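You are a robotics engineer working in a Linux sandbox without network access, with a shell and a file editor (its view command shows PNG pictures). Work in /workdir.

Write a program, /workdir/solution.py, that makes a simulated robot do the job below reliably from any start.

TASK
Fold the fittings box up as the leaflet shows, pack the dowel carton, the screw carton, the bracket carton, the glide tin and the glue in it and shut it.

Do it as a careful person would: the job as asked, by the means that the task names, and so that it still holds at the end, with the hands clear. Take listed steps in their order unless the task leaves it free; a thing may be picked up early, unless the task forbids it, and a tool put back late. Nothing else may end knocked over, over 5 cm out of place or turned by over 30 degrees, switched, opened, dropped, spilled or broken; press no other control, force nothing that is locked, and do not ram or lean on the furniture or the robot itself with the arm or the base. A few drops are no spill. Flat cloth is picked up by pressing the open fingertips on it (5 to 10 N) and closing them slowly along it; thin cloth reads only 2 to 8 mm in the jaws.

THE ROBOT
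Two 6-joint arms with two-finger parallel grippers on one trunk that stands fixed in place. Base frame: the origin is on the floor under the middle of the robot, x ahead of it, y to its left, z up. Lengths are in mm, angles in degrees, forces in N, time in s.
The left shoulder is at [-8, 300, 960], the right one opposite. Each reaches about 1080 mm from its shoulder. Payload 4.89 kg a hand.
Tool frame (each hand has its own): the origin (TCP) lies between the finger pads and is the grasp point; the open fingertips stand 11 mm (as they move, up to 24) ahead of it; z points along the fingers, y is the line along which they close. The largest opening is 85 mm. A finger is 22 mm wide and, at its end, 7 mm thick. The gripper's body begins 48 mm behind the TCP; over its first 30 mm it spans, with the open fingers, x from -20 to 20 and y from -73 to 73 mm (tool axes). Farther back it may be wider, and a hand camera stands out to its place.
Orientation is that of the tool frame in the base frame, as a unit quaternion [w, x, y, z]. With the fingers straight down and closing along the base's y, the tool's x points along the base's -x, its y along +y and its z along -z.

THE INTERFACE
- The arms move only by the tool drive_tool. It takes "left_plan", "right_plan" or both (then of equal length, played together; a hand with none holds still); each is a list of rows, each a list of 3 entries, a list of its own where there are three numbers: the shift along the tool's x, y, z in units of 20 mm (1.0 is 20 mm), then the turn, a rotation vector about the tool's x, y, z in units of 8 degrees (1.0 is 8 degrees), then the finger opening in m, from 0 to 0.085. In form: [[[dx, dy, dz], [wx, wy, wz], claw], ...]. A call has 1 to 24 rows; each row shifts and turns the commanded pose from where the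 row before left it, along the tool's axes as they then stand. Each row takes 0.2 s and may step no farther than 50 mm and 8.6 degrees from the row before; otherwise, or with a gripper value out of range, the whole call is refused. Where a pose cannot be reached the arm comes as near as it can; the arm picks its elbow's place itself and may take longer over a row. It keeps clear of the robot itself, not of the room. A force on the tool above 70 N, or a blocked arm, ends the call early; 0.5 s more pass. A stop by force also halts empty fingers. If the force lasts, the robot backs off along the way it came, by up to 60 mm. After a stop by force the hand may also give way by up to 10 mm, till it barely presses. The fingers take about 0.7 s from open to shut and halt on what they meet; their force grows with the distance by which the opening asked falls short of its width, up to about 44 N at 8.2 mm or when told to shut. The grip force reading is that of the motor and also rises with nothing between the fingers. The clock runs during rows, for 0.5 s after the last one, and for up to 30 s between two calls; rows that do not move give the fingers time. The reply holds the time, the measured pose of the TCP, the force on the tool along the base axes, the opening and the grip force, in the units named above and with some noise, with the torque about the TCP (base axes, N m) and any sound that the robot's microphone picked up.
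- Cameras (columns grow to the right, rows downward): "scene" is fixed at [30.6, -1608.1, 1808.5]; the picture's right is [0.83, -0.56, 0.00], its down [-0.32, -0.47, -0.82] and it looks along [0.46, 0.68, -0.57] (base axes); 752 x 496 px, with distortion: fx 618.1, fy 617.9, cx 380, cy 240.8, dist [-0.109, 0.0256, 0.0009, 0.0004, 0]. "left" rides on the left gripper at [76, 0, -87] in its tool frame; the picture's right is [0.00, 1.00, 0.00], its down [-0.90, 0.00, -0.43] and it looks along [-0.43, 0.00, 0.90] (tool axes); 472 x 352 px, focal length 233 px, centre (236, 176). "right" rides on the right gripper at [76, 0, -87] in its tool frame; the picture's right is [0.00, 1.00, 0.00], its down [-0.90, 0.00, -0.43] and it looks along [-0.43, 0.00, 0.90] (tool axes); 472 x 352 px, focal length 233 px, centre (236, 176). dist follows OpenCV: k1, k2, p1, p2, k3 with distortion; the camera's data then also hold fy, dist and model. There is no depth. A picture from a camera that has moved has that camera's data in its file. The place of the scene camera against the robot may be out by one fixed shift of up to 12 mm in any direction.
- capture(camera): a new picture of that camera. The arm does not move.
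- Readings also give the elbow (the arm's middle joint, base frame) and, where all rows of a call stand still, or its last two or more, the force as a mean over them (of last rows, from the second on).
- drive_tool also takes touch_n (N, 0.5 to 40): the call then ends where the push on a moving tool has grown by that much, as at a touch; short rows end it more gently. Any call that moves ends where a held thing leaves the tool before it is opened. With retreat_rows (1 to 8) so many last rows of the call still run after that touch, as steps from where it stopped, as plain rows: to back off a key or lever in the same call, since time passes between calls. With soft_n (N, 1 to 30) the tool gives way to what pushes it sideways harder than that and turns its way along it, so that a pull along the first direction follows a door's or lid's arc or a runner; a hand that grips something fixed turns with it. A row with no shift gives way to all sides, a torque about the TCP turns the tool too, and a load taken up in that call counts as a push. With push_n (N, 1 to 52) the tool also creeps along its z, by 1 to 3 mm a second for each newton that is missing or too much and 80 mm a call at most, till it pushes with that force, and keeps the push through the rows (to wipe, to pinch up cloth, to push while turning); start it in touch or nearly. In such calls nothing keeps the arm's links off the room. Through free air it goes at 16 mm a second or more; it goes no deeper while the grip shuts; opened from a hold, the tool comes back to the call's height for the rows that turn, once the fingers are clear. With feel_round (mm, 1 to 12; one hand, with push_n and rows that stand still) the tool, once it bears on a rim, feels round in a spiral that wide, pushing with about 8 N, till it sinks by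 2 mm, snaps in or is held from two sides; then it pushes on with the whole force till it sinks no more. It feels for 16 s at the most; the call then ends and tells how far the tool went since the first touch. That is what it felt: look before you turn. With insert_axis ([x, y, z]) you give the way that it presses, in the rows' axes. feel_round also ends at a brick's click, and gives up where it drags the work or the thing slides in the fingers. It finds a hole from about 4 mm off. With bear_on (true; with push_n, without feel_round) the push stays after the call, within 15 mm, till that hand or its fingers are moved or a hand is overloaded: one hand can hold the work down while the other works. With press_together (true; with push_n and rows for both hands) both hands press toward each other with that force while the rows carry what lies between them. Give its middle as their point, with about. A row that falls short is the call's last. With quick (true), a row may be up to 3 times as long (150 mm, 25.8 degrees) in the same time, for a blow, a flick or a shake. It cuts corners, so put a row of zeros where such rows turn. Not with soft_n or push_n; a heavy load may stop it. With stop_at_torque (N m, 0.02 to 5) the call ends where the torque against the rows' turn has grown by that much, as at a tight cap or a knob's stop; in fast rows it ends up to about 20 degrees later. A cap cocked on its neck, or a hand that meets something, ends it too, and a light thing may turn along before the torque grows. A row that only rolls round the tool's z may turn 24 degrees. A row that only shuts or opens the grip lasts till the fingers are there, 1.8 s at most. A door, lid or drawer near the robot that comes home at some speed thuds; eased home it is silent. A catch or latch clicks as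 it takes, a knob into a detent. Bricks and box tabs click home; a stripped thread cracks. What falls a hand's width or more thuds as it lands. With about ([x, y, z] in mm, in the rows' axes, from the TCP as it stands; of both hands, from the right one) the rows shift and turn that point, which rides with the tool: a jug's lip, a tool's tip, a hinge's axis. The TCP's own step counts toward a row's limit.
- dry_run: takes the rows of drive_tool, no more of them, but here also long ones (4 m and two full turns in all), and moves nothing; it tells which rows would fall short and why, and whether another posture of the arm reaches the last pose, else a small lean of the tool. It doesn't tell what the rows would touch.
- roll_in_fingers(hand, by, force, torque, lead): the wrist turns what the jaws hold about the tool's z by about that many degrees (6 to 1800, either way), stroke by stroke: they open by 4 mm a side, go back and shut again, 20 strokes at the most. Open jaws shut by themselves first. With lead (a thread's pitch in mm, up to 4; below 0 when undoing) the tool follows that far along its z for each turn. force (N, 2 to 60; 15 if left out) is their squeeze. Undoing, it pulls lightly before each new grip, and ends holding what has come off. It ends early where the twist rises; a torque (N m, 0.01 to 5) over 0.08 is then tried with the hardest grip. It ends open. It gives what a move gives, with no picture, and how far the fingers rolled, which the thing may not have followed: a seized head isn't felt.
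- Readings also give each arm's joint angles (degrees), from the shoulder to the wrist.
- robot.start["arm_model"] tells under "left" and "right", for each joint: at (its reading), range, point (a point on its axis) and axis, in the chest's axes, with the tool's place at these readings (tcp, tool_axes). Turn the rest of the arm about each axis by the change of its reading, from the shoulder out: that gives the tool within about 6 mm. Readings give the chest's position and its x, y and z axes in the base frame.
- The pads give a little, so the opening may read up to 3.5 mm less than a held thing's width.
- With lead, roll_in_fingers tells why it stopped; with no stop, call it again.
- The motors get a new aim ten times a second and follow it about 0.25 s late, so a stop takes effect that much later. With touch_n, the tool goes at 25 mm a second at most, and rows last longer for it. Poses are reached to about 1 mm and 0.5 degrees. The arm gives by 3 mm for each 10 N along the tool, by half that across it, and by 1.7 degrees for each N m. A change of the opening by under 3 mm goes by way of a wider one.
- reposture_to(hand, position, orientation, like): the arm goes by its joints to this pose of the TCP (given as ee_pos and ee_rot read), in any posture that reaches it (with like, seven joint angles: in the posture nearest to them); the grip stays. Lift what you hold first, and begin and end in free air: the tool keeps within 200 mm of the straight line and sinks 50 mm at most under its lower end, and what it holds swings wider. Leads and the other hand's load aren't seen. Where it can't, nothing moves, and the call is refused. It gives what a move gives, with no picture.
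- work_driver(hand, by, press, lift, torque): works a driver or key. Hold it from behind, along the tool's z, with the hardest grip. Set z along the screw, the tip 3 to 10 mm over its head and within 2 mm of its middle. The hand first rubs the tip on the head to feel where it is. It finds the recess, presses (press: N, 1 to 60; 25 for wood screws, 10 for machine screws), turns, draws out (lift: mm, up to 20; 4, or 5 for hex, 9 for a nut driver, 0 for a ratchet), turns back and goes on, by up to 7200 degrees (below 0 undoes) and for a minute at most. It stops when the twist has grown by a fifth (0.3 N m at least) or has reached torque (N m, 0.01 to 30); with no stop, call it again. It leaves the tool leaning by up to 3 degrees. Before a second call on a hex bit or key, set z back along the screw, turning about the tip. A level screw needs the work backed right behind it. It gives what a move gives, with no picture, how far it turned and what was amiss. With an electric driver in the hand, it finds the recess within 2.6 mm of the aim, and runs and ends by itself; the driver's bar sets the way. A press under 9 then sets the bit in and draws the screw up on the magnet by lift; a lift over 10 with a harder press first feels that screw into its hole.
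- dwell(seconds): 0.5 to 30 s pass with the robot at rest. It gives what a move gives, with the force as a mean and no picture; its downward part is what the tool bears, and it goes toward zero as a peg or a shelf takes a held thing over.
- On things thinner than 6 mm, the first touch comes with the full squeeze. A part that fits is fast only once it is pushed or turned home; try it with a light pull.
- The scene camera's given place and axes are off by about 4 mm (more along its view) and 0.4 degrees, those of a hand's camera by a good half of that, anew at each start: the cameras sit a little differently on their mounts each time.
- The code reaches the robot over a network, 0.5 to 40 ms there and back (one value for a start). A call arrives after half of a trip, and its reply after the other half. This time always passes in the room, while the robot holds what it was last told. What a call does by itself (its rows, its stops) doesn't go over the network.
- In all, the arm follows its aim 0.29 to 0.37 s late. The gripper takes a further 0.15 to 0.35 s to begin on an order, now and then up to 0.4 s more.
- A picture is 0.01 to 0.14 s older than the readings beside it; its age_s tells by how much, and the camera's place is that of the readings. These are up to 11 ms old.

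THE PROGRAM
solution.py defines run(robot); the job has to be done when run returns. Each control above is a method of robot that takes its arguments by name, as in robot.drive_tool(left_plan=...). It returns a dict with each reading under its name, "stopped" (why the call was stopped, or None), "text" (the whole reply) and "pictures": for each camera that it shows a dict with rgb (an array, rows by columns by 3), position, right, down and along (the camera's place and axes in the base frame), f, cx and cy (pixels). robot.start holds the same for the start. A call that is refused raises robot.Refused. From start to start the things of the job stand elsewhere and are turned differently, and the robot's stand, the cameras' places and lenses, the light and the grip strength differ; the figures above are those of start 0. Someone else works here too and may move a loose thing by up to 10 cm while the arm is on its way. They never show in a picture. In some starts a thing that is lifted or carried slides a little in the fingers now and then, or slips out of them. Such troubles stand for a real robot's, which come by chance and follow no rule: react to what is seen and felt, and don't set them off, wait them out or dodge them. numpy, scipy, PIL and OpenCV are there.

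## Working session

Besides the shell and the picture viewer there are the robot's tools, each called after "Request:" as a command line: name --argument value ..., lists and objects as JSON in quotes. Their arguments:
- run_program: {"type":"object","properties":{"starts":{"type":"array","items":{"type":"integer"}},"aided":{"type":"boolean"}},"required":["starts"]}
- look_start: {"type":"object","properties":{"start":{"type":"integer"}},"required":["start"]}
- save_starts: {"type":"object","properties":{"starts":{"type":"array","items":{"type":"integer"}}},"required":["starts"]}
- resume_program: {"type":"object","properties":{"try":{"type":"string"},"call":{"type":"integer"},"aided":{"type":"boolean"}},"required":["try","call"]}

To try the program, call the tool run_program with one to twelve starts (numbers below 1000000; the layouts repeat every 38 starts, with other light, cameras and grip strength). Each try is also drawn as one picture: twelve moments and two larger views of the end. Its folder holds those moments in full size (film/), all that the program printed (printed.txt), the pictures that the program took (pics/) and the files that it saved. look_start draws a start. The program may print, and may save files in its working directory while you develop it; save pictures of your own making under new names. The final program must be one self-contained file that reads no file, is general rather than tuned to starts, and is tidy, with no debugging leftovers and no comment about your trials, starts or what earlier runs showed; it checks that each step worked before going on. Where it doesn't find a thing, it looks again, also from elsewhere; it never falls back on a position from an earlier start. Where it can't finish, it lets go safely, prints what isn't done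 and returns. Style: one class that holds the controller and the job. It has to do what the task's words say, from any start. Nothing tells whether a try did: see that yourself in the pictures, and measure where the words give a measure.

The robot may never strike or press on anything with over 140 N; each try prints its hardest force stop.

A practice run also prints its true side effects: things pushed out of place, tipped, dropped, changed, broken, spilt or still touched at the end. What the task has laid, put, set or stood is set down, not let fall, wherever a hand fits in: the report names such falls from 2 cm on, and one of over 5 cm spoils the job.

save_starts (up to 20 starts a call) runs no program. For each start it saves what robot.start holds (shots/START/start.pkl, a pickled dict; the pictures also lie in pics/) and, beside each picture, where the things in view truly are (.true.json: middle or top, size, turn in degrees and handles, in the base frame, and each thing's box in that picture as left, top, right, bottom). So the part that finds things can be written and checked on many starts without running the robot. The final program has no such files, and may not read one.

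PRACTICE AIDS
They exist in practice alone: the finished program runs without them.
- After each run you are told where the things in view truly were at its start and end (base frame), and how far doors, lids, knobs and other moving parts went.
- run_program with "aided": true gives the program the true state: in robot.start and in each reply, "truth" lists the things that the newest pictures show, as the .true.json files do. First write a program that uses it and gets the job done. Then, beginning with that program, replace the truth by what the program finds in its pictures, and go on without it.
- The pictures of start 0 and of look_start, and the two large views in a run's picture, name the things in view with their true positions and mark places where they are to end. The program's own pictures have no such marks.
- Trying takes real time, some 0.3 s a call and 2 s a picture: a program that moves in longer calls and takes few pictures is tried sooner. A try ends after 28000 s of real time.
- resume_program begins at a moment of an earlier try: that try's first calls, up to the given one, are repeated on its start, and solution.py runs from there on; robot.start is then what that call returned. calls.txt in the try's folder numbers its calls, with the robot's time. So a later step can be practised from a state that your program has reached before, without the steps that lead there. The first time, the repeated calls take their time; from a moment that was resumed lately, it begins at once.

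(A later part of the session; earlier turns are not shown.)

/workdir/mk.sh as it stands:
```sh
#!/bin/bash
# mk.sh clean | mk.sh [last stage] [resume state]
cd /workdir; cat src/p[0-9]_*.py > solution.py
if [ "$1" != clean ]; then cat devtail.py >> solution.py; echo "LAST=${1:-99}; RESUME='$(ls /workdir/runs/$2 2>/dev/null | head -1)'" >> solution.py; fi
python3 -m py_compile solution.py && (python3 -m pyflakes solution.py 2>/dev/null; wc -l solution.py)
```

```bash
cd /workdir && cat src/p3_plan.py src/p4_items.py
```

```text
    # ---------------------------------------------------------------- making room

    def work_pose(self):
        """Where both arms reach all of the blank."""
        return np.array([np.clip(self.edge + 150, 740, 758), -165.0, 180.0])

    def off_work_pose(self, poses):
        error = poses - self.work_pose()
        error[..., 2] = wrap(error[..., 2])
        return np.linalg.norm(np.maximum(np.abs(error) - (8, 10, 1.5), 0) * (2, 1, 6), axis=-1)

    def plan_pushes(self, obstacles):
        """Up to three pushes (push, length) that bring the blank nearest to the work pose."""
        gap = self.leaflet_gap
        for spot in obstacles:
            gap = np.minimum(gap, np.linalg.norm(MAP_CELLS[..., :2] - spot[:2], axis=-1) - 42)
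        margin = min(12, self.read_map(gap, flat_points(self.box, BLANK_RIM)).min() - 4)
        lengths = np.r_[0:60:10, 60:120:20, 120:361:30]
        beam, best = [(0.0, self.box, [])], (5 * self.off_work_pose(self.box), [])
        for _ in range(3):
            poses, spent = np.array([b[1] for b in beam]), np.array([b[0] for b in beam])
            options = []
            for push in edge_pushes():
                point, inward, opening, centre, rate = push
                after = pushed(poses[:, None], centre, rate * lengths)
                fingers = flat_points(after, point - inward * (20 + np.array([-0.5j, 0.5j]) * (opening + 8)))
                out = fingers.mean(-2) - ARM_FOOT['right']
                reach = np.linalg.norm(out, axis=-1)
                along = np.abs(cos(bearing(out.T).T - after[..., 2] - np.angle(inward, deg=True)))
                good = ((self.read_map(gap, flat_points(after, BLANK_RIM)).min(-1) >= margin)
                        & (self.read_map(gap, fingers).min(-1) > 22) & (reach < 900 + 95 * along ** 1.3)
                        & (reach > 450) & (np.abs(rate * lengths) < 0.9) & (lengths < 2.5 * opening * (1 + (opening > 80)))
                        & (flat_points(after, BLANK_MIDDLE)[..., 0, 0] > self.edge + 65))
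                good = np.logical_and.accumulate(good, axis=1) & (lengths > 0)
                cost = (spent[:, None] + 145 - opening + 0.15 * lengths + 10 * abs(rate * BLANK_SPREAD)
                        + 30 * (fingers[:, :1, :, 0].min(-1) < self.edge + 10))
                off = self.off_work_pose(after)
                options += [(cost[i, j] + 0.5 * off[i, j], cost[i, j], off[i, j], after[i, j],
                             beam[i][2] + [(push, lengths[j])]) for i, j in np.argwhere(good)]
            for _, cost, off, _, plan in options:
                if cost + 5 * off < best[0]:
                    best = cost + 5 * off, plan
            cells = {}
            for _, cost, _, pose, plan in sorted(options, key=lambda option: option[0]):
                cells.setdefault(tuple((pose / (12, 25, 3)).round()), (cost, pose, plan))
            beam = list(cells.values())[:300]
            if not beam:
                break
        return best[1]

    def parking_spots(self):
        """Five spots at the right end of the table, clear of the blank's way, farthest first."""
        swept, pose = np.zeros(MAP_SHAPE, np.uint8), self.box
        paint(swept, (flat_points(pose, BLANK_RIM) - MAP_CORNER)[:, ::-1] / CELL)
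        for (point, inward, _, centre, rate), length in self.plan_pushes([]):
            shape = np.r_[BLANK_RIM, point - inward * (38 + np.array([-55j, 55j]))]
            for part in np.linspace(0, length, 8):
                outline = flat_points(pushed(pose, centre, rate * part), shape)
                paint(swept, (outline - MAP_CORNER)[:, ::-1] / CELL)
            pose = pushed(pose, centre, rate * length)
        cells = MAP_CELLS[..., :2]
        reach = np.linalg.norm(cells - ARM_FOOT['right'], axis=-1)
        room = np.minimum(distance_from(swept > 0), self.leaflet_gap - 15)
        cost = (np.maximum(reach - 880, 0) + 3 * np.maximum(75 - room, 0)
                + 3 * np.maximum(60 - self.table_gap, 0) + 0.1 * reach - 0.2 * np.minimum(room, 110))
        free = (room > 45) & (self.table_gap > 42) & (reach < 985) & (cells[..., 1] < -640)
        for spacing in (90, 84, 78):
            spots, left = [], free.copy()
            while left.any() and len(spots) < len(ITEMS):
                spots.append(cells[left][cost[left].argmin()])
                left &= np.linalg.norm(cells - spots[-1], axis=-1) >= spacing
            if len(spots) == len(ITEMS):
                return sorted(spots, key=lambda spot: spot[1])
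        raise Trouble('there is no room to put the fittings aside')

    def push_blank(self, push, length):
        """Slide the blank along an arc with two fingertips against its edge."""
        point, inward, opening, centre, rate = push
        poses = pushed(self.box, centre, rate * np.linspace(0, length, int(length / 12) + 2))
        spots, behind = (flat_points(poses, point - inward * back)[:, 0] for back in (0, 9))
        headings = poses[:, 2] + np.angle(inward, deg=True)
        out = bearing(spots[0] - ARM_FOOT['right'])
        headings += out + wrap(headings[0] - out, 180) - headings[0]
        pushing = np.sign(level(headings[0])[:2] @ (spots[0] - behind[0]))

        def target(spot, heading, height):
            axes = pitched(heading, pitch)
            corner = np.r_[spot, TABLE + height] - pushing * level(heading) * 11 * cos(pitch)
            return corner + UP * 11 * sin(pitch) - axes[:, 2] * tip_length(opening), axes, opening

        for pitch in range(0, 33, 4):
            way = [target(spot, heading, 0.5) for spot, heading in zip(spots, headings)]
            start = target(behind[0], headings[0], 5)
            if min(spare_reach('right', p, axes[:, 2]) for p, axes, _ in [start] + way) > 4:
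                break
        self.travel('right', (start[0] + 35 * UP, *start[1:]))
        self.skim('right', start)
        height = self.pose('right')[0][2]
        for first in range(0, len(way), 5):
            self.aim['right'] = (np.r_[self.aim['right'][0][:2], self.pose('right')[0][2]], self.aim['right'][1])
            if self.move('right', [(np.r_[p[:2], height], axes) for p, axes, _ in way[first:first + 5]], touch_n=9):
                break
            self.box = poses[min(first + 4, len(way) - 1)]
        self.shift('right', -pushing * level(bearing(-self.aim['right'][1][:, 0])) * 4 + 3 * UP)
        self.shift('right', 60 * UP)

    def bring_blank(self):
        for _ in range(9):
            self.inspect('right', 30, 90, 340)
            if self.off_work_pose(self.box) < 15:
                return
            plan = self.plan_pushes([item['pose'] for item in self.items.values()])
            if not plan:
                break
            try:
                self.push_blank(*plan[0])
            except Trouble:
                self.shift('right', 60 * UP)
        raise Trouble('the blank could not be brought within reach of both hands')

    # ---------------------------------------------------------------- finding the fittings

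    def overview(self, y):
        heading = (y + 450) / 28
        self.travel('right', (np.array([650, y, 1100.0]), pitched(heading, 10), 0), 300)
        return self.look('right')

    def peer(self, spot):
        """A near view of a spot on the table."""
        out = spot[:2] - ARM_FOOT['right']
        axes = pitched(bearing(out), np.clip((np.linalg.norm(out) - 875) / 5, 0, 32))
        if self.angles and spot[1] > self.box[1] - 260 and spot[0] < self.box[0] + 120:
            axes = pitched(90, 0)
        position = np.r_[spot[:2], TABLE + 15] - axes[:, 2] * 125
        position[:2] -= unit(out) * max(0, 5 - spare_reach('right', position, axes[:, 2]))
        self.travel('right', (position, axes, 85), 120)
        return self.look('right')

    def hunt(self, names, views):
        """Look closely at each patch of colour in the views till these items are found."""
        visited = []
        for colours in ([ITEMS[name][0] for name in names], ['white']):
            for spot in [spot for view in views for spot in self.spots(view, colours)]:
                missing = [name for name in names if name not in self.items]
                known = visited + [item['pose'] for item in self.items.values()]
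                if (not missing or np.linalg.norm(spot[:2] - ARM_FOOT['right']) > 1120
                        or any(np.linalg.norm(spot[:2] - other[:2]) < 42 for other in known)):
                    continue
                visited.append(spot)
                view = self.peer(spot)
                for name in missing:
                    self.note_item(view, name)
        return all(name in self.items for name in names)

    def note_item(self, view, name):
        item = self.find_item(view, name)
        if item:
            self.items[name] = item
        return bool(item)

    def search(self, names):
        """Look for items all over the table, from several places."""
        for y in (-850, -500, -150, -680, -320):
            if self.hunt(names, [self.overview(y)]):
                return
        raise Trouble('not found: ' + ', '.join(name for name in names if name not in self.items))

    def survey(self):
        """Find the table, the leaflet, the blank and the five items."""
        self.rest('left')
        views = [self.overview(y) for y in (-850, -500, -150)]
        for more in ((), (-980, -680, -320, 0)):
            views += [self.overview(y) for y in more]
            try:
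                self.map_table(views)
            except Trouble:
                continue
            self.box = self.search_blank(views)
            if self.box is not None and self.locate(views):
                break
        else:
            raise Trouble('the flat box was not found on the table')
        if not self.hunt(list(ITEMS), views[::-1]):
            self.search([name for name in ITEMS if name not in self.items])

    # ---------------------------------------------------------------- moving the fittings

    def footprint(self, name):
        """The middle, the way of the long side and the half sizes of what an item covers."""
        item, nozzle = self.items[name], NOZZLE * (name == 'glue')
        way = level(item['pose'][2])[:2]
        return item['pose'][:2] + way * nozzle / 2, way, np.array(item['size'][:2]) / 2 + (nozzle / 2, 0)

    def clearance(self, points, but):
        """How far each point on the table is from the nearest item but one."""
        gaps = [np.full(len(points), 500.0)]
        for name in self.items.keys() - {but}:
            middle, way, half = self.footprint(name)
            offset = (np.asarray(points)[:, :2] - middle) @ np.array([way, (-way[1], way[0])]).T
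            gaps.append(np.linalg.norm(np.maximum(np.abs(offset) - half, 0), axis=1))
        return np.min(gaps, 0)

    def choose_grasp(self, name, least_pitch):
        """The grasp that is within reach, leaves the fingers most room and leans least."""
        item = self.items[name]
        (length, width, _), centre = item['size'], item['pose'][:2]
        out = bearing(centre - ARM_FOOT['right'])
        if length == width:
            ways = [(turn, 0, width, 0) for turn in range(0, 180, 15)]
        else:
            ways = [(0, skew, width, 1.5 * abs(skew)) for skew in (0, 12, -12, 24, -24)]
            ways += [(90, 0, length, 45)] * ('carton' in name)
        grasps = []
        for turn, skew, span, cost in ways:
            heading = out + wrap(item['pose'][2] + turn + skew - out, 180)
            if self.in_tray(centre) and self.angles:
                heading = self.box[2] + wrap(heading - self.box[2], 180)
            ahead, aside = level(heading), level(heading + 90)
            for pitch in range(least_pitch, 39, 2):
                axes = pitched(heading, pitch)
                back = 8 * (pitch > 24 and length != width)
                tip = np.r_[centre, TABLE + item['floor'] + 6 + 11 * sin(pitch)] + ahead * (9 * sin(pitch) - back)
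                position = tip - axes[:, 2] * tip_length(span)
                if spare_reach('right', position, axes[:, 2]) > 3:
                    break
            else:
                continue
            for play in (26, 16, 10):
                opening = min(85, span + play + 0.4 * abs(skew))
                fingers = np.array([tip + ahead * x + aside * s * (opening / 2 + y) for s in (1, -1)
                                    for x in (11, 0, -11 - 25 * sin(pitch)) for y in (2, 12)])
                room = min(self.clearance(fingers, name).min(), self.read_map(self.leaflet_gap, fingers).min())
                if pitch > 22:
                    room = min(room, self.clearance([position - ahead * 110], name)[0] - 30)
                grasps.append({'cost': cost + pitch + (26 - play) + 12 * max(0, 5 - room) + abs(heading - out) / 30,
                               'position': position, 'axes': axes, 'opening': opening, 'span': span,
                               'heading': heading, 'pitch': pitch, 'across': span == width and not skew})
        if not grasps:
            raise Trouble(f'the {name} is out of reach')
        return min(grasps, key=lambda grasp: grasp['cost'])

    def pick(self, name, least_pitch):
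        """Find an item, look again from just above it and grip it. Gives the grasp."""
        for _ in range(5):
            last = self.items.pop(name, None)
            if not (last and self.note_item(self.peer(last['pose']), name)):
                self.search([name])
            grasp = self.choose_grasp(name, least_pitch)
            above = 70 if self.angles and self.in_tray(grasp['position']) else 42
            self.travel('right', (grasp['position'] - grasp['axes'][:, 2] * above, grasp['axes'], 85), 80)
            before = self.items[name]['pose']
            self.note_item(self.look('right'), name)
            if np.linalg.norm((self.items[name]['pose'] - before)[:2]) > 12:
                continue
            again = self.choose_grasp(name, least_pitch)
            if abs(again['heading'] - grasp['heading']) < 40:
                grasp = again
            position, axes = grasp['position'], grasp['axes']
            self.move('right', [(position - axes[:, 2] * (above - 8), axes, grasp['opening'])] * 3)
            if not self.move('right', [(position,)], touch_n=6):
                self.grip('right', 0)
                if abs(self.width('right') - grasp['span']) < 4.5:
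                    self.holding = self.width('right')
                    return grasp
                self.grip('right', grasp['opening'])
            self.shift('right', -axes[:, 2] * above)
        raise Trouble(f'the {name} could not be picked up')

    def held_at(self, name, grasp, spot, heading, height):
        """The target that holds the gripped item over a spot, its underside at a height."""
        item, turn = self.items[name], spin(UP * (heading - grasp['heading']))
        offset = grasp['position'] - np.r_[self.footprint(name)[0], TABLE + item['floor']]
        return np.r_[spot[:2], TABLE + height] + turn @ offset, turn @ grasp['axes']

    def low_way(self, name, grasp, goal, heading):
        """Targets that take a gripped item to over a goal, as low as the other items allow."""
        start, routes = self.footprint(name)[0], []
        corners = [np.array([self.edge + x, start[1] + part * (goal[1] - start[1])])
                   for x in (60, 125, 190, 255) for part in (0, 0.3, 0.6, 1)]
        for corner in [(start + goal) / 2] + corners:
            legs = [np.linspace(a, b, int(np.linalg.norm(b - a) / 40) + 2)[1:] for a, b in ((start, corner), (corner, goal))]
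            points = np.vstack([start, *legs])
            crowded = np.convolve(self.clearance(points, name) < 42, np.ones(3), 'same') > 0
            turns = grasp['heading'] + (heading - grasp['heading']) * np.linspace(0, 1, len(points))
            way = [self.held_at(name, grasp, point, turn, 38 if high else 14)
                   for point, turn, high in zip(points, turns, crowded)]
            cost = (len(points) + 3 * crowded.sum()
                    + np.maximum(80 - self.read_map(self.leaflet_gap, points), 0).sum()
                    + 10 * sum(max(0, 1 - spare_reach('right', p, axes[:, 2])) for p, axes in way))
            routes.append((cost, way))
        return min(routes, key=lambda route: route[0])[1]

    def carry(self, name, way):
        """Move a gripped item; if it slips, note where to look for it."""
        start = self.aim['right'][0]
        try:
            self.move('right', way)
        except Slipped:
            here = self.pose('right')[0]
            self.items[name]['pose'] = here + (start - here) * min(1, 70 / np.linalg.norm(start - here + 1e-6))
            self.shift('right', 60 * UP)
            raise

    def set_down(self, grasp, target):
        """Lower the item till it is borne, and let go. False, still holding, if borne too high."""
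        self.move('right', [(target[0] - 5 * UP, target[1])], touch_n=3)
        if self.pose('right')[0][2] > target[0][2] + 13:
            return False
        self.holding = None
        self.move('right', [(self.aim['right'][0] + 0.5 * UP, None, min(85, grasp['span'] + 12))] * 3)
        return True

    def put(self, name, grasp, spot, heading):
        """Take a gripped item to a spot on the table and leave it there."""
        self.carry(name, self.low_way(name, grasp, spot, heading))
        target = self.held_at(name, grasp, spot, heading, 0)
        if not self.set_down(grasp, target):
            raise Trouble(f'there is no room to set the {name} down')
        self.shift('right', -target[1][:, 2] * 45)
        item, turned = self.items[name], heading - grasp['heading']
        item['pose'] = np.r_[spot + spin(UP * turned)[:2, :2] @ (item['pose'][:2] - self.footprint(name)[0]),
                             item['pose'][2] + turned]
        item['floor'] = 0.0

    def free_spot(self, name, near):
        """A spot within easy reach where an item can be set down to be gripped anew."""
        cells = MAP_CELLS[::2, ::2, :2].reshape(-1, 2)
        good = ((np.linalg.norm(cells - ARM_FOOT['right'], axis=1) < 870) & (self.clearance(cells, name) > 62)
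                & (self.read_map(self.table_gap, cells) > 55) & (self.read_map(self.leaflet_gap, cells) > 90))
        if self.angles:
            good &= cells[:, 1] < self.box[1] - 230
        if not good.any():
            raise Trouble(f'there is no room to set the {name} down')
        return cells[good][np.linalg.norm(cells[good] - near[:2], axis=1).argmin()]

    def fetch(self, name, least_pitch, deliver):
        """Grip an item across its width and deliver it; pick it up again if it slips."""
        for _ in range(12):
            try:
                grasp = self.pick(name, least_pitch)
                if grasp['pitch'] > max(20, least_pitch) or not grasp['across']:
                    spot = self.free_spot(name, grasp['position'])
                    self.put(name, grasp, spot, bearing(spot - ARM_FOOT['right']))
                elif deliver(grasp):
                    return
            except Slipped:
                print(f'The {name} slipped; picking it up again.')
        raise Trouble(f'the {name} could not be moved')

    def clear_table(self):
        """Put the items aside, since they lie where the box has to be folded."""
        waiting = set(ITEMS)
        for spot in self.parking_spots():
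            name = min(waiting, key=lambda name: self.choose_grasp(name, 0)['cost']
                       + np.linalg.norm(self.items[name]['pose'][:2] - spot) / 20)
            out = spot - ARM_FOOT['right']

            def deliver(grasp):
                self.put(name, grasp, spot, bearing(out))
                return True

            self.fetch(name, int(np.clip((np.linalg.norm(out) - 895) / 4, 0, 24)), deliver)
            waiting.remove(name)

    def pack_item(self, name):
        """Carry an item low up to the box, over the wall and down into its place."""
        def deliver(grasp):
            x, y = ITEMS[name][2]
            heading = self.box[2]
            before, beside, over, place = (
                self.held_at(name, grasp, placed((px, y, 0), self.box), heading, height)
                for px, height in ((-205, 14), (-165, 64), (x, 62), (x, CARD)))
            way = [] if self.in_tray(grasp['position']) else (
                self.low_way(name, grasp, placed((-205, y, 0), self.box)[:2], heading) + [beside])
            self.carry(name, (way or [(np.r_[grasp['position'][:2], over[0][2]],)])
                       + [over, (place[0] + 32 * UP,)])
            if not self.set_down(grasp, place):
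                self.carry(name, [over, beside, before])
                self.items[name]['pose'][:2] = placed((-205, y, 0), self.box)[:2]
                self.set_down(grasp, (before[0] - 14 * UP, before[1]))
                self.shift('right', 45 * UP)
                self.inspect('right', -20, -10)
                return False
            self.shift('right', 70 * UP)
            self.items[name]['pose'] = np.r_[placed((x, y, 0), self.box)[:2], heading]
            return self.note_item(self.peer(self.items[name]['pose']), name) and self.lies_well(name)

        self.fetch(name, 0, deliver)
        self.packed.append(name)

    def lies_well(self, name):
        """Whether an item lies in the box, clear of where the wings and the flap go."""
        middle, way, half = self.footprint(name)
        corners = [self.in_box(np.r_[middle + a * half[0] * way + b * half[1] * np.array([-way[1], way[0]]), 0])
                   for a in (1, -1) for b in (1, -1)]
        if name == 'glide tin':
            corners = [self.in_box(np.r_[middle, 0]) + s * half[0] * np.array([1, 1, 0]) for s in (1, -1)]
        low, high = np.min(corners, 0), np.max(corners, 0)
        return low[0] > -94 and high[0] < 94 and low[1] > -70 and high[1] < 84

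    def pack(self):
        for name in sorted(ITEMS, key=lambda name: -self.items[name]['pose'][1]):
            self.pack_item(name)
```

```bash
cd /workdir && cat src/p5_fold.py
```

```text
    # ---------------------------------------------------------------- folding

    def meet_edge(self, hand, outward, force):
        """Press the fingers on an edge. Gives where they met it and how much farther they aim."""
        inward = -self.box_axes() @ outward
        met = self.shift(hand, 14 * inward, touch_n=4)
        point, extra = self.fingertip(hand), 0.0
        for _ in range(4):
            push = -self.force(hand) @ inward
            if not met or push > force - 3:
                break
            step = min(3.5, (force - push) / 3.6)
            self.shift(hand, step * inward)
            extra += step
        return point, extra

    def raise_panel(self, name, first, second, depth, axes, bend, dwell):
        """Lift a flat panel by its edge, get beneath it and bend it past where it is to stay.

        First and second are two points on its crease, one for each of the two strokes.
        """
        hand, half = 'right', 11
        axis = PANELS[name][2]
        out, first, second = np.array([-axis[1], axis[0], 0.0]), np.r_[first, 0.0], np.r_[second, 0.0]
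        low = 7.5 * abs(axes[2, 1]) + half * abs(axes[2, 0])
        beside = out * (depth + half + 6)
        self.travel(hand, self.at(first + beside + 40 * UP, axes), 125)
        for _ in range(3):
            self.skim(hand, self.at(first + beside + (5 + low) * UP, axes))
            point, extra = self.meet_edge(hand, out, 13)
            radius, floor = (point - first) @ out - half - extra, point[2]
            if self.angles.get(name, 0) > 20:
                break
            self.trace(hand, [first + out * (half + radius * cos(a)) + UP * (floor + radius * sin(a))
                              for a in range(4, 33, 4)], axes, step=6)
            lifted = self.force(hand) @ self.box_axes() @ out > 4
            self.trace(hand, [first + beside + 14 * UP], axes, step=15)
            if lifted:
                break
        self.trace(hand, [second + beside + (floor + 2) * UP], axes, step=15)
        point, extra = self.meet_edge(hand, out, 9)
        second += out * np.clip((point - second) @ out - half - depth * cos(7), -2.5, 2.5)
        sweep = []
        for a in np.r_[14:bend:8, bend]:
            if a <= 90:
                reach = depth * cos(a) + 1.5 * sin(a) - extra * (1 - a / 90)
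                height = max(point[2], min(point[2] + depth * (sin(a) - sin(7)),
                                           floor + depth * sin(a) - 5 - 4 * a / 90))
            else:
                reach = (depth - 9) * cos(a) + 1.5 * sin(a)
                height = floor + 1.5 + (depth - 9) * sin(a) - 1.5 * cos(a)
            sweep.append(second + out * (reach + half) + UP * height)
        self.trace(hand, sweep + sweep[-1:] * 2, axes, step=9)
        if dwell:
            self.wait(dwell)
        self.trace(hand, sweep[:4:-1][2::2] + [second + out * (depth + 5) + 100 * UP], axes, step=15)

    def outward_lean(self, hand, x, y):
        """Upright tool axes, in box axes, or leaning outward if the point is far off."""
        out = placed((x, y, 0), self.box)[:2] - ARM_FOOT[hand]
        return lean(unit(np.r_[out, 0]) @ self.box_axes(),
                    np.clip((np.linalg.norm(out) - 885) / 4.2, 0, 24), EX)

    def bend_ear(self, hand, name, axes, side, start, bend, dwell=0):
        """Swing an ear inward with the side of the shut fingers."""
        s, end = name[1], EY if name[0] == 'back ear' else -EY
        up_side, inward = np.array([s * cos(side), 0, sin(side)]), np.array([-s * sin(side), 0, cos(side)])
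        root, sweep = np.array([101.5 * s, 0, 1.5]) + 88.2 * end + 26 * up_side, []
        for a in np.r_[start:bend:12, bend]:
            along = end * cos(a) + inward * sin(a)
            behind = unit((end * sin(a) - inward * cos(a)) * (1, 1, 0))
            point = root + 38 * along + behind * (1.5 + np.abs(behind @ axes[:, :2]) @ (11, 7.5))
            sweep.append(np.r_[point[:2], 20 + max(0, 38 * along[2])])
        self.travel(hand, self.at(np.r_[sweep[0][:2], 75], axes), 105)
        self.trace(hand, sweep[:1], axes)
        self.trace(hand, sweep + sweep[-1:] * (2 + 5 * dwell), axes, step=10)
        back = sweep[::-1][1:7]
        self.trace(hand, back + [np.r_[back[-1][:2], 85]], axes, step=15)

    def fold_panels(self, what, rests, holder, hold, work, look):
        """Fold panels while the other hand holds the box, till each is seen to stay up."""
        todo = list(rests)
        for _ in range(3):
            self.hold_down(holder, *hold)
            for name in todo:
                try:
                    work(name)
                except Trouble:
                    self.shift('right' if holder == 'left' else 'left', 70 * UP)
            self.lift_off(holder)
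            self.angles.update(rests)
            views = look()
            self.angles.update({name: self.measure_angle(views, name) for name in rests})
            todo = [name for name in rests if self.angles[name] < rests[name] - 22]
            if not todo:
                self.angles.update(rests)
                return
        raise Trouble(f'the {what} would not stay up')

    def make_way(self, hand, y):
        """Wait above the table beyond an end of the box."""
        self.travel(hand, (placed((20, y, 170), self.box), FINGERS_DOWN, 0))

    def look_at_tray(self, hand):
        self.make_way(*(('right', 330) if hand == 'left' else ('left', -330)))
        return self.inspect(hand, 0, 0, 320)

    def fold_sides(self):
        def work(name):
            x = 101.5 * name[1]
            self.raise_panel(name, (x, -20), (x, 25), 50, self.outward_lean('right', 1.7 * x, 0), 142, 8)

        self.fold_panels('sides', {('side', -1): 81, ('side', 1): 81}, 'left', (0, -55, 12, 45), work,
                         lambda: self.look_at_tray('left'))

    def fold_back_ears(self):
        self.fold_panels('back ears', {('back ear', 1): 74, ('back ear', -1): 74}, 'left', (0, -55, 12, 25),
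                         lambda name: self.bend_ear('right', name, lean(EY, 0, EX), 84, -20, 145),
                         lambda: self.look_at_tray('right'))

    def fold_front_ears(self):
        def work(name):
            self.bend_ear('left', name, self.outward_lean('left', 130 * name[1], -125), 80, -20, 145)

        self.angles.update({('side', s): 77 for s in (1, -1)})
        self.fold_panels('front ears', {('front ear', -1): 75, ('front ear', 1): 75}, 'right',
                         (0, 35, 22, 25), work, lambda: self.look_at_tray('left'))

    def at_hem(self, y, z, slant=0, opening=0):
        """The left hand's target with the tip of its outer finger at a point before the box."""
        return self.at((0, y + opening / 2 * cos(slant), z + opening / 2 * sin(slant)),
                       lean(EY, slant, EX), opening)

    def raise_front_wall(self):
        """Lift the inner wall's edge, grip it and swing the front wall up. False if not gripped."""
        hand, hem = 'left', self.at_hem

        def swung(angle, opening=0):
            bent = 65 + 0.36 * angle
            return self.at((0, -91.5 - 50 * cos(angle) - 38 * cos(bent), 1.5 + 47.5 * sin(angle) + 38 * sin(bent)),
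                           lean(EY, 90 - bent, EX), opening)

        self.travel(hand, hem(-204, 40, 7, 60), 110)
        self.skim(hand, hem(-204, 5, 7, 60))
        self.shift(hand, 14 * self.box_axes()[:, 1], touch_n=5)
        _, edge, floor = self.fingertip(hand) - (0, 30 * cos(7), 30 * sin(7))
        radius = -149 - edge
        self.shift(hand, 4 * self.box_axes()[:, 1])
        self.move(hand, [hem(-145 - radius * cos(a), floor + radius * sin(a), 7, 60) for a in range(0, 57, 4)], step=5)
        self.move(hand, [hem(-203, 28, 7, 60), hem(-203, 3, 7, 60)], step=10)
        self.move(hand, [hem(-145 - 51 * cos(a) - 1.5 * sin(a), max(3, 51 * sin(a) - 14), 7, 60)
                         for a in range(16, 66, 6)], step=6)
        self.move(hand, [hem(-163, 35, 15, 40), hem(-162, 35, 25, 20)] + [swung(0)] * 4)
        if not 1.2 < self.width(hand) < 6:
            self.move(hand, [swung(0, 40)] * 3 + [hem(-215, 45, 7, 60)])
            return False
        self.move(hand, [swung(angle) for angle in range(0, 92, 7)])
        self.move(hand, [swung(91, 30)] * 3 + [self.at((0, -125, z), lean(EY, 0, EX), 30) for z in (90, 115)])
        return True

    def lock_front_wall(self):
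        """Roll the inner wall over the ears and squeeze its tabs home. True if it is locked."""
        hand, hem = 'left', self.at_hem
        for s in (-1, 1):
            outside, pressing = (130 * s, -70, 32), (114 * s, -70, 32)
            axes = self.outward_lean(hand, *outside[:2])
            self.travel(hand, self.at(outside, axes), 135)
            self.trace(hand, [pressing] * 9 + [outside], axes)
        self.travel(hand, hem(-195, 62, 30), 135)
        for stroke in ([(-140, 64, 30), (-100, 66, 20), (-80, 70, 10), (-58, 72), (-58, 59)],
                       [(-68, 59, 0, 10), (-78, 59, 0, 20), (-88, 59, 0, 30), (-100, 59, 0, 42)]):
            self.move(hand, [hem(*point) for point in stroke + stroke[-1:] * 2], step=8)
        for y, z, opening in ((-98, 48, 42), (-94, 40, 40), (-94, 30, 38), (-94, 22, 34), (-94, 18, 28),
                              (-94, 18, 20), (-94, 8, 24), (-93, 6, 16), (-92, 6, 10), (-90, 6, 5), (-88, 6, 0)):
            self.move(hand, [hem(y, z, 0, opening)] * 3, step=8)
            if self.force(hand)[2] > 30:
                break
        locked = 6 < self.width(hand) < 11.5
        opening = max(30, self.claw[hand] + 4)
        self.move(hand, [hem(-88 - opening / 2, z + 2, 0, opening)] * 3 + [hem(-88 - opening / 2, 100, 0, opening)])
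        return locked

    def fold_front(self):
        raised = False
        for _ in range(4):
            self.hold_down('right', 0, 35, 22, 45)
            raised = raised or self.raise_front_wall()
            locked = raised and self.lock_front_wall()
            self.lift_off('right')
            if locked:
                self.angles.update({'front wall': 90, 'wall top': 81, 'inner wall': 98})
                self.angles.update({(part, s): 89.5 for part in ('side', 'front ear') for s in (1, -1)})
            elif raised:
                self.angles.update({'front wall': 50, 'wall top': 35, 'inner wall': 25})
            views = self.look_at_tray('left')
            if locked and self.measure_angle(views, 'front wall') > 80:
                return
        raise Trouble('the front wall would not lock')

    def slide_tray(self, pose):
        """Take the box by its front wall and slide it to a pose."""
        upright = lean(EY, 0, EX)
        self.travel('left', self.at((0, -88, 62), upright, 30), 125)
        self.move('left', [self.at((0, -88, 22), upright, 30)], touch_n=8)
        self.grip('left', 0)
        gripped = 6 < self.width('left') < 12
        if gripped:
            self.box = np.array(pose, float)
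            self.move('left', [self.at((0, -88, 22), upright)], step=10, turn=5)
        self.grip('left', 30)
        self.shift('left', 90 * UP)
        return gripped

    def place_tray(self, pose, look):
        for _ in range(3):
            self.slide_tray(pose)
            look()
            if np.linalg.norm((self.box - pose)[:2]) < 12 and abs(wrap(self.box[2] - pose[2])) < 4:
                return
        raise Trouble('the box could not be slid to where it is needed')

    def crease_lid(self):
        """Bend the flap well past upright and the wings less far, so that they stay springy."""
        def look():
            self.make_way('left', -200)
            return self.inspect('right', 0, 215, 260)

        def work(name):
            if name == 'flap':
                self.raise_panel(name, (-20, 314.5), (20, 314.5), 42, lean(EY, 0, EY), 170, 8)
            else:
                x = 97.2 * name[1]
                self.raise_panel(name, (x, 240), (x, 270), 42, lean(-EY, 10, EX), 115, 0)

        self.make_way('right', 330)
        self.place_tray((self.work_pose()[0], -70, 180), look)
        self.fold_panels('flap and wings', {'flap': 101, ('wing', -1): 57, ('wing', 1): 57}, 'left',
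                         (0, 200, 22, 45), work, look)

    def raise_back_wall(self):
        """Take the lid by a wing, crease it and the back wall, and leave both leaning back."""
        def swung(wall, lid, opening=0, out=0, up=0):
            return self.at(on_lid((97.2 + out, 235, 15 + up), wall, lid), lean(EY, wall + lid - 48, -EY), opening)

        self.travel('right', swung(0, 0, 50, 8, 70), 140)
        self.move('right', [swung(0, 0, 50, 8), swung(0, 0, 30)] + [swung(0, 0)] * 4)
        if not 1.2 < self.width('right') < 6:
            self.move('right', [swung(0, 0, 50, 8)] * 3 + [swung(0, 0, 50, 8, 70)])
            return False
        self.move('right', [swung(0, lid) for lid in range(0, 61, 5)]
                  + [swung(wall, 60 - wall * 5 / 9) for wall in range(0, 91, 6)])
        self.wait(4)
        self.move('right', [swung(wall, 22) for wall in (80, 70, 60, 50, 45)])
        self.move('right', [swung(45, 22, 44, 8)] * 3 + [swung(45, 22, 44, 8, 60)])
        self.trace('right', [(60, 150, 300)], lean(EY, 0, -EY), 44)
        return True

    def fold_back(self):
        for attempt in range(3):
            self.hold_down('left', -30, -30, 24, 30)
            for s in (1, -1) * (attempt == 0):
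                self.bend_ear('right', ('back ear', s), lean(-EY, 12, EX), 89, 50, 160, 2)
                self.angles['back ear', s] = 88
            raised = self.raise_back_wall()
            self.rest('right', 300 if raised else 135)
            self.lift_off('left')
            if raised:
                self.angles.update({'back wall': 39, 'lid': 24})
            views = self.inspect('left', 0, -30, 320, 6)
            if raised and self.measure_angle(views, 'back wall') > 20:
                return
        raise Trouble('the back wall could not be raised')

    def turn_tray(self):
        """Turn the box so that its lid is toward the robot and out of the items' way."""
        def look():
            self.rest('left', 260)
            self.inspect('right', -20, -10, 300, 6)
            self.rest('right', 300)

        self.place_tray((max(725, self.edge + 110), -70, 90), look)

    # ---------------------------------------------------------------- shutting

    def behind_lid(self, wall, lid, x, up=135, gap=0):
        """The right hand's target with one finger behind the lid and one round a wing at x."""
        slope = max(140, wall + lid)
        along, inner = np.array([0, cos(slope), sin(slope)]), np.array([0, -sin(slope), cos(slope)])
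        pointing, opening = inner * cos(20) + EX * sin(20), 85
        finger = on_lid((x + opening * cos(20), 141.5 + up, gap), wall, lid)
        return self.at(finger + (inner * sin(20) - EX * cos(20)) * opening / 2,
                       frame(pointing, np.cross(pointing, -along)), opening)

    def beside_wing(self, wall, lid, x):
        """The left hand's target with its shut fingers against the other wing at x."""
        slope = max(135, wall + lid)
        along, inner = np.array([0, cos(slope), sin(slope)]), np.array([0, -sin(slope), cos(slope)])
        pointing = inner * cos(25) - EX * sin(25)
        return self.at(on_lid((x + 7.5 * cos(25), 271.5, 30), wall, lid), frame(pointing, np.cross(pointing, -along)))

    def tuck_wings(self):
        """Raise the lid, pinch its wings in and lead them down between the sides."""
        right, left = self.behind_lid, self.beside_wing
        wall, lid = self.angles['back wall'], self.angles['lid']
        behind = right(wall - 2, lid - 4, -130, 155, -22)
        self.travel('right', (placed((-220, 150, 230), self.box), *behind[1:]), 230)
        self.move('right', [(placed((-200, 255, 215), self.box),), behind])
        self.travel('left', left(88, 25, 190))
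        self.move('right', [right(a, max(23, lid), -130, np.interp(a, (45, 80), (155, 138)))
                            for a in np.linspace(wall, 80, 8)], step=20)
        lid = max(26, lid)
        pinch = [(86, lid, x) for x in (160, 135, 125, 115, 105, 97, 97)]
        lower = [(87, angle, 97) for angle in np.linspace(lid + 4, 70, 9)]
        for stroke in (pinch, lower, [(87, 70, 110), (87, 70, 130)]):
            limit = 110 if stroke[0][1] == 70 else 130
            self.drive({'left': [left(*point) for point in stroke],
                        'right': [right(a, b, -min(x, limit)) for a, b, x in stroke]})
        self.move('right', [right(87, 70, -110, gap=-gap) for gap in (5, 10, 20, 40)])
        self.trace('left', [(215, -35, 120)], self.box_axes().T @ self.aim['left'][1])
        self.rest('left', 200)

    def press_lid(self):
        """Press the lid home with one finger. True if it went down level with the walls."""
        axes = lean(-EY, 10, EY)
        self.travel('right', self.at((0, -21, 125), axes), 190)
        blocked = self.trace('right', [(0, y, z) for y, z in (
            (-23, 104), (-25, 98), (-28, 88), (-32, 70), (-35, 58), (-36, 50))], axes, touch_n=12)
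        down = self.fingertip('right')[2] < 55
        if down and not blocked:
            self.wait(5)
        self.shift('right', 90 * UP)
        return down

    def shut(self):
        ajar = {'back wall': 85, 'lid': 73, ('wing', 1): 87, ('wing', -1): 87}
        for _ in range(3):
            self.inspect('right', -20, -10, 300, 6)
            self.tuck_wings()
            self.angles.update(ajar)
            views = self.inspect('right', -20, 0, 280)
            if self.measure_angle(views, 'lid') > 55:
                break
            self.angles.update({'back wall': 45, 'lid': 35, ('wing', 1): 57, ('wing', -1): 57})
        else:
            raise Trouble('the wings would not go into the box')
        for _ in range(3):
            down = self.press_lid()
            self.angles.update({'back wall': 90, 'lid': 90, 'flap': 95} if down else ajar)
            views = self.inspect('right', -130, -20, 150)
            if down and self.measure_angle(views, 'lid') > 84:
                return
        raise Trouble('the lid would not stay shut')

    # ---------------------------------------------------------------- the job

    def let_go(self):
        """Set down what is held, open the fingers and take both hands away."""
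        for hand in HANDS:
            try:
                self.aim[hand] = self.pose(hand)
                if hand == 'right' and self.holding is not None:
                    self.holding = None
                    self.shift(hand, UP * (TABLE + 15 - self.aim[hand][0][2]), touch_n=3)
                if self.width(hand) > 1:
                    self.grip(hand, min(85, self.width(hand) + 14))
                self.rest(hand, 280)
            except (Trouble, self.robot.Refused) as trouble:
                print(f'The {hand} hand could not be taken away: {trouble}.')

    def steps(self):
        return [('find the box and the fittings', self.survey),
                ('put the fittings aside', self.clear_table),
                ('bring the blank before both hands', self.bring_blank),
                ('measure the blank', self.calibrate),
                ('raise the sides', self.fold_sides),
                ('turn the back ears in', self.fold_back_ears),
                ('turn the front ears in', self.fold_front_ears),
                ('raise and lock the front wall', self.fold_front),
                ('crease the flap and the wings', self.crease_lid),
                ('raise the back wall', self.fold_back),
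                ('turn the box', self.turn_tray),
                ('pack the fittings', self.pack),
                ('shut the box', self.shut)]

    def run(self):
        steps = self.steps()
        try:
            while steps:
                steps[0][1]()
                steps.pop(0)
            print('The box is folded, packed and shut.')
        except (Trouble, self.robot.Refused) as trouble:
            print(f'Stopped: {trouble}.')
            print('Not done: ' + '; '.join(label for label, _ in steps) + '.')
        self.let_go()


def run(robot):
    BoxPacker(robot).run()
```

```bash
cd /workdir && cat devtail.py tv.py; ls; ls runs | tail -8
```

```text
# ======== development harness (not part of the final program) ========
import pickle, sys, traceback, os, glob
np.set_printoptions(precision=1, suppress=True, linewidth=250)
SH={'right side':'Rs','left side':'Ls','right front ear':'Rfe','left front ear':'Lfe','right back ear':'Rbe','left back ear':'Lbe','front wall':'fw','wall top':'wt','inner wall':'iw','back wall':'bw','lid':'lid','lid flap':'flap','right lid wing':'Rw','left lid wing':'Lw'}
LOW={'drive','move','shift','grip','trace','travel','settle','wait','call','wrapped','<lambda>','<listcomp>','run','look','<genexpr>'}
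class Spy:
    def __init__(s,robot):
        s.robot=robot; s.start=robot.start; s.Refused=robot.Refused; s.n=0; s.b=None; s.f=open('log.txt','w'); s.truth={}; s.pics=[]
    def say(s,*a): print(*a,file=s.f,flush=True)
    def __getattr__(s,name):
        def call(**kw):
            r=getattr(s.robot,name)(**kw); s.n+=1; b=s.b
            who=[f.name for f in traceback.extract_stack() if f.filename.endswith('solution.py') and f.name not in LOW][-2:]
            T={t['name']:t for t in r.get('truth',[])}; s.truth.update(T)
            if name=='capture':
                c=kw['camera']; s.pics.append(dict(n=s.n,who=who,camera=c,pic=r['pictures'][c],claw=b.claw.get(c),truth=T,box=b.box,angles=dict(b.angles),err=b.mount_error[c].copy(),tc=b.table_colour.get(c)))
                s.say(s.n,'LOOK',c,*who); return r
            old=b.reading; b.reading=r; x=''
            for h in HANDS:
                if h+'_plan' in kw or name=='dwell':
                    if b.box is None: x+=f" {h[0].upper()} tcp{b.pose(h)[0]}"
                    else: x+=f" {h[0].upper()}{b.fingertip(h)} F{b.force(h)@b.box_axes()} w{b.width(h):.1f}"
            b.reading=old
            a=' '.join(f"{v}{T['fittings box '+k]['now']:.0f}" for k,v in SH.items() if 'fittings box '+k in T and abs(T['fittings box '+k]['now'])>1.5)
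            t=T.get('fittings box'); st=(r['stopped'] or '')
            st='TOUCH' if 'as much as was asked' in st else st[:70]
            ex=[l.strip()[:150] for l in r['text'].split('\n') if 'heard' in l or 'out of reach' in l]
            s.say(s.n,f"{r['time']:.0f}s",'/'.join(who),x,'|',t and '%.0f %.0f %.0f'%(*t['centre'][:2],t['yaw']%360) or '',a,st,*ex)
            return r
        return call
def run(robot):
    spy=Spy(robot); b=BoxPacker(spy); spy.b=b; first=0
    steps=b.steps()
    if robot.start['time']>1:
        st=pickle.load(open(RESUME,'rb')); first=st.pop('stage'); spy.n=st.pop('n'); b.__dict__.update(st)
        b.wait(.5); b.aim={h:b.pose(h) for h in HANDS}
    def hook(name,fmt):
        f=getattr(b,name)
        def wrapped(*a,**k):
            r=f(*a,**k); spy.say('   =',name,fmt(r,*a)); return r
        setattr(b,name,wrapped)
    def boxerr():
        t=spy.truth.get('fittings box')
        return f"{b.box}"+(f" err{np.r_[b.box[:2]-t['centre'][:2],wrap(b.box[2]-t['yaw'])]}" if t else '')
    def itemerr(r,v,n):
        if not r: return n+' none'
        t=spy.truth.get(n); m=r['pose'][:2]+level(r['pose'][2])[:2]*12.5*(n=='glue')
        return f"{n} {r['pose']} {r['size']} m{r['match']:.2f}"+(f" err{np.r_[m-t['centre'][:2],wrap(r['pose'][2]-t['yaw'],180)]}" if t else '')
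    hook('locate',lambda r,*a:f'{r} '+boxerr()); hook('fit_box',lambda r,*a:f'n={r[2]} '+' '.join(f'{k}:{v:.0f}' for k,v in r[1].items() if abs(v-a[2][k])>2.5))
    hook('measure_angle',lambda r,v,n:f'{n} {r}'); hook('find_item',itemerr)
    hook('plan_pushes',lambda r,*a:[(np.round(p[0]),p[2],round(1/p[4]),L) for p,L in r]); hook('parking_spots',lambda r:np.array(r).tolist())
    hook('map_table',lambda r,*a:(b.edge,b.table_ends))
    def stage(i,label,f):
        def go():
            pickle.dump({**{k:v for k,v in b.__dict__.items() if k not in('robot','reading','aim') and not callable(v)},'stage':i,'n':spy.n},open(f'state{i}.pkl','wb'))
            spy.say('=====',i,label,'call',spy.n); print(f"[{i}:{spy.n}@{b.reading['time']:.0f}s]",end=' ')
            if i>LAST: raise SystemExit
            f()
            if i==3: spy.say('   mount',b.mount_error,boxerr())
        return label,go
    b.steps=lambda:[stage(i,*s) for i,s in enumerate(steps)][first:]
    try: b.run()
    except SystemExit: pass
    except Exception: traceback.print_exc(file=sys.stdout)
    finally: pickle.dump(spy.pics,open('pics.pkl','wb'))
import sys,time,pickle; sys.path.insert(0,'/workdir')
import numpy as np
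import glob; src=''.join(open(f).read() for f in sorted(glob.glob('/workdir/src/p[0-9]_*.py')))
exec(src)
np.set_printoptions(precision=2,suppress=True,linewidth=200)
import dev
def truebox(T):
    import io,contextlib
    b=dev.Dev.__new__(dev.Dev); b.flat=True; b.T=lambda:T
    with contextlib.redirect_stdout(io.StringIO()): b.truebox()
    return np.r_[b.O[:2],b.yaw]
def blank():
    b=BoxPacker.__new__(BoxPacker); b.table_colour={}; b.mount_error={c:np.zeros(6) for c in ('left','right','scene')}; b.box=None; b.angles={}; b.items={}; b.packed=[]
    return b
if __name__=='__main__':
  for k in (0,2,7,25,29,34):
    d=pickle.load(open(f'/workdir/runs/043_start{k}/data.pkl','rb')); b=blank(); T=d['truth']
    t0=time.time(); V=[b.read_picture('right',s['pic'],0 if s['tag']=='blank' else 85) for s in d['shots']]
    t1=time.time(); b.map_table(V[:3]); p=b.search_blank(V[:3]); t2=time.time(); tb=truebox(T)
    p1,_,n1=b.fit_box(V[:3],p,{}); t3=time.time()
    p2,_,n2=b.fit_box(V[:3]+V[8:],p1,{},calibrate=True); t4=time.time()
    print(k,'edge',b.edge,b.table_ends,'search',p-tb,'fit',p1-tb,n1,'cal',p2-tb,n2,b.mount_error['right'],np.diff([t0,t1,t2,t3,t4]))
    print('   single',[(b.fit_box([v],p2+[3,3,1],{})[0]-tb).round(1).tolist() for v in V[8:]])
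    V=[b.read_picture('right',s['pic'],0 if s['tag']=='blank' else 85) for s in d['shots']]
    for i,n in enumerate(dev.ITEMS):
        o=''
        for v in (V[1],V[2],V[3+i]):
            t0=time.time(); f=b.find_item(v,n); t=T[n]
            if f is None: o+=' | none'; continue
            e=f['pose']-[*t['centre'][:2],t['yaw']]; e[2]=wrap(e[2],180)*(n!='glide tin'); e[:2]=(spin(-UP*t['yaw'])@np.r_[e[:2],0])[:2]
            o+=f" | {e.round(1)} m{f['match']:.2f} {time.time()-t0:.1f}s"
        print('  ',n[:5],o)
__pycache__
base.py
dev.py
devtail.py
geo.py
kin.py
mk.sh
pics
runs
shots
solution.py
src
start0
tp.py
tv.py
tv2.py
v
041_start10
042_start10
043_start0
043_start2
043_start25
043_start29
043_start34
043_start7
```

```bash
cd /workdir && sed -i "s/^    for i,n in enumerate(dev.ITEMS):/    b.box=p2\n    for i,n in enumerate(dev.ITEMS):/" tv.py && time python3 tv.py
```

```text
0 edge 605.0 [-1125.    75.] search [-4.3 -0.7  1. ] fit [ 0.6 -2.4 -0.2] 557 cal [-0.8  0.1 -0. ] 1036 [ 0.1 -2.  -4.6 -0.3  0.3 -0.1] [0.7 0.8 0.2 0.4]
   single [[-0.8, 0.1, -0.0], [-1.2, 1.1, -0.1], [-0.7, 0.4, -0.1]]
   dowel  | none | none | [-0.6  0.4  1.6] m0.88 0.1s
   screw  | none | none | [ 1.1 -0.6  0.2] m0.87 0.1s
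   brack  | none | none | [ 0.8  0.2 -1. ] m0.92 0.1s
   glide  | none | none | [0.4 0.3 0. ] m0.82 0.1s
   glue  | none | none | [-12.8  -0.6   0. ] m0.85 0.5s
2 edge 650.0 [-1075.   135.] search [-0.3 -1.3 -1.3] fit [0.5 2.9 0.2] 515 cal [0.6 0.6 0.1] 790 [-0.3  0.1  2.8  0.1 -0.2  0.1] [0.6 0.8 0.2 0.4]
   single [[0.2, -0.0, 0.1], [0.8, 0.9, 0.0], [1.1, 1.1, 0.0]]
   dowel  | none | none | [-0.6 -0.4  0.9] m0.90 0.2s
   screw  | none | none | [-1.   0.4 -1. ] m0.84 0.1s
   brack  | none | none | [-1.1 -1.2 -0.8] m0.89 0.2s
   glide  | none | none | [-1.5  1.4 -0. ] m0.68 0.0s
   glue  | none | none | [-13.9  -3.1   2.2] m0.81 0.6s
7 edge 600.0 [-1120.    85.] search [-0.3  1.6 -1.8] fit [0.4 2.5 0.2] 490 cal [ 1.   0.3 -0. ] 848 [-0.  -0.7  1.4 -0.1 -0.2  0.1] [0.6 0.6 0.2 0.3]
   single [[1.2, 0.8, 0.0], [1.4, 0.4, -0.1], [0.8, 0.3, -0.0]]
   dowel  | none | none | [-0.   0.3 -0.5] m0.88 0.1s
   screw  | none | none | [-1.8  0.3 -0.8] m0.87 0.1s
   brack  | none | none | [ 0.2  1.  -0.2] m0.89 0.1s
   glide  | none | none | [-0.9  0.3 -0. ] m0.84 0.1s
   glue  | none | none | [-13.3  -0.6  -0.2] m0.81 0.6s
25 edge 645.0 [-1130.    80.] search [-1.  -3.7 -1. ] fit [-3.  -3.8 -0.1] 586 cal [-0.8  0.6 -0.1] 1025 [ 3.5  0.4  2.4 -0.1  0.1  0.2] [0.5 0.7 0.2 0.4]
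   single [[-1.0, 0.2, -0.0], [-0.7, 0.9, -0.1], [-0.5, 0.3, -0.1]]
   dowel  | none | none | [ 0.6  0.6 -0.1] m0.89 0.1s
   screw  | none | none | [-0.5  1.5  0.4] m0.84 0.1s
   brack  | none | none | [-1.1  1.  -0.5] m0.91 0.1s
   glide  | none | none | [ 0.3  1.  -0. ] m0.82 0.0s
   glue  | none | none | [-11.7  -0.3   0.2] m0.86 0.3s
29 edge 650.0 [-1075.   130.] search [ 2.7 -1.  -0.9] fit [-1.6 -1.  -0. ] 664 cal [-0.7  0.   0. ] 1105 [ 0.8  0.3  2.8  0.1  0.  -0.1] [0.6 0.9 0.2 0.4]
   single [[-0.8, -0.3, 0.1], [-0.7, 0.8, 0.1], [-0.3, -0.7, -0.1]]
   dowel  | none | none | [0.4 0.  0.4] m0.91 0.2s
   screw  | none | none | [0.4 1.  1. ] m0.75 0.1s
   brack  | none | none | [ 0.6 -0.4 -0.1] m0.90 0.1s
   glide  | none | none | [-0.2 -0.3 -0. ] m0.81 0.1s
   glue  | none | none | [-12.    0.    0.6] m0.91 0.2s
34 edge 600.0 [-1120.    80.] search [-4.8  2.1  0.9] fit [-2.2  1.   0.3] 570 cal [-0.7  0.7  0. ] 1019 [ 0.4  0.1 -2.7 -0.2 -0.1  0.2] [0.5 0.8 0.1 0.4]
   single [[-0.6, 1.0, 0.0], [-0.4, 0.8, 0.0], [-0.7, 0.6, 0.1]]
   dowel  | none | none | [-0.2 -0.8  0. ] m0.91 0.2s
   screw  | none | none | [-0.6  0.7  0. ] m0.85 0.1s
   brack  | none | none | [-0.3 -0.6  0.2] m0.93 0.1s
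   glide  | none | none | [-0.  -0.4  0. ] m0.83 0.1s
   glue  | none | none | [-12.1   0.5   0. ] m0.91 0.7s
real	0m22.801s
user	0m23.493s
sys	0m0.400s
```

```bash
cd /workdir && ./mk.sh 99
```

```text
1647 solution.py
```

Request:
run_program --starts '[10]' --aided true

```text
start 10: the program ran to its end; ended at 149 s after 75 calls; force stops 0; side effects: none; picture: runs/044_start10/film.png
truly, at the start (base frame, mm): fittings box middle [769.0, -367.0, 741.0], turned 175.0 degrees; dowel carton middle [642.0, -113.0, 753.0], turned 96.0 degrees; fittings box inside top [769.0, -368.0, 743.0], turned 175.0 degrees; screw carton middle [662.0, -17.0, 752.0], turned 71.0 degrees; bracket carton middle [939.0, -176.0, 754.0], turned 30.0 degrees; glide tin middle [781.0, -107.0, 751.0], turned 172.0 degrees; glue middle [837.0, -16.0, 750.0], turned -42.0 degrees; fittings box right side middle [642.0, -356.0, 741.0], turned to 0.0 degrees (shut 90.0, open 0.0); fittings box right back ear middle [632.0, -471.0, 741.0], turned to 0.0 degrees (shut 90.0, open 0.0); fittings box right front ear middle [653.0, -238.0, 741.0], turned to -0.0 degrees (shut 90.0, open 0.0); fittings box right lid wing middle [632.0, -587.0, 741.0], turned to 0.0 degrees (shut 90.0, open 0.0); fittings box back wall middle [758.0, -483.0, 741.0], turned to -0.0 degrees (shut 90.0, open 0.0); fittings box front wall middle [779.0, -250.0, 741.0], turned to -0.0 degrees (shut 90.0, open 0.0); fittings box wall top middle [781.0, -222.0, 741.0], turned to -0.0 degrees (shut 90.0, open 0.0); fittings box inner wall middle [784.0, -194.0, 741.0], turned to -0.0 degrees (shut 90.0, open 0.0); fittings box lid middle [749.0, -594.0, 741.0], turned to 0.0 degrees (shut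 90.0, open 0.0)
truly, at the end (base frame, mm): fittings box middle [769.0, -367.0, 741.0], turned 175.0 degrees; dowel carton middle [740.0, -875.0, 753.0], turned -33.0 degrees; fittings box inside top [769.0, -368.0, 743.0], turned 175.0 degrees; screw carton middle [646.0, -851.0, 752.0], turned -37.0 degrees; bracket carton middle [647.0, -947.0, 754.0], turned -41.0 degrees; glide tin middle [741.0, -964.0, 751.0], turned 105.0 degrees; glue middle [823.0, -843.0, 750.0], turned -29.0 degrees; fittings box right lid wing middle [632.0, -587.0, 741.0], turned to 0.0 degrees (shut 90.0, open 0.0); fittings box lid middle [749.0, -594.0, 741.0], turned to 0.0 degrees (shut 90.0, open 0.0); fittings box lid flap middle [739.0, -701.0, 741.0], turned to 0.0 degrees (shut 90.0, open 0.0); fittings box right back ear middle [632.0, -471.0, 741.0], turned to 0.0 degrees (shut 90.0, open 0.0); fittings box back wall middle [758.0, -483.0, 741.0], turned to -0.0 degrees (shut 90.0, open 0.0); fittings box left lid wing middle [864.0, -608.0, 741.0], turned to 0.0 degrees (shut 90.0, open 0.0); fittings box right side middle [642.0, -356.0, 741.0], turned to 0.0 degrees (shut 90.0, open 0.0); fittings box left back ear middle [884.0, -493.0, 741.0], turned to 0.0 degrees (shut 90.0, open 0.0)
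truly, parts that move: fittings box right side turns from 90 (shut) to 0 (open) degrees: 0 at the start, 0 to 0 on the way, 0 at the end; fittings box right back ear turns from 90 (shut) to 0 (open) degrees: 0 at the start, 0 to 0 on the way, 0 at the end; fittings box right front ear turns from 90 (shut) to 0 (open) degrees: -0 at the start, -0 to -0 on the way, -0 at the end; fittings box right lid wing turns from 90 (shut) to 0 (open) degrees: 0 at the start, 0 to 0 on the way, 0 at the end; fittings box back wall turns from 90 (shut) to 0 (open) degrees: -0 at the start, -0 to -0 on the way, -0 at the end; fittings box front wall turns from 90 (shut) to 0 (open) degrees: -0 at the start, -0 to -0 on the way, -0 at the end; fittings box wall top turns from 90 (shut) to 0 (open) degrees: -0 at the start, -0 to -0 on the way, -0 at the end; fittings box inner wall turns from 90 (shut) to 0 (open) degrees: -0 at the start, -0 to -0 on the way, -0 at the end
[0:0@0s] [1:15@22s] [2:70@140s] Stopped: a pose was out of reach.
Not done: bring the blank before both hands; measure the blank; raise the sides; turn the back ears in; turn the front ears in; raise and lock the front wall; crease the flap and the wings; raise the back wall; turn the box; pack the fittings; shut the box.
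```

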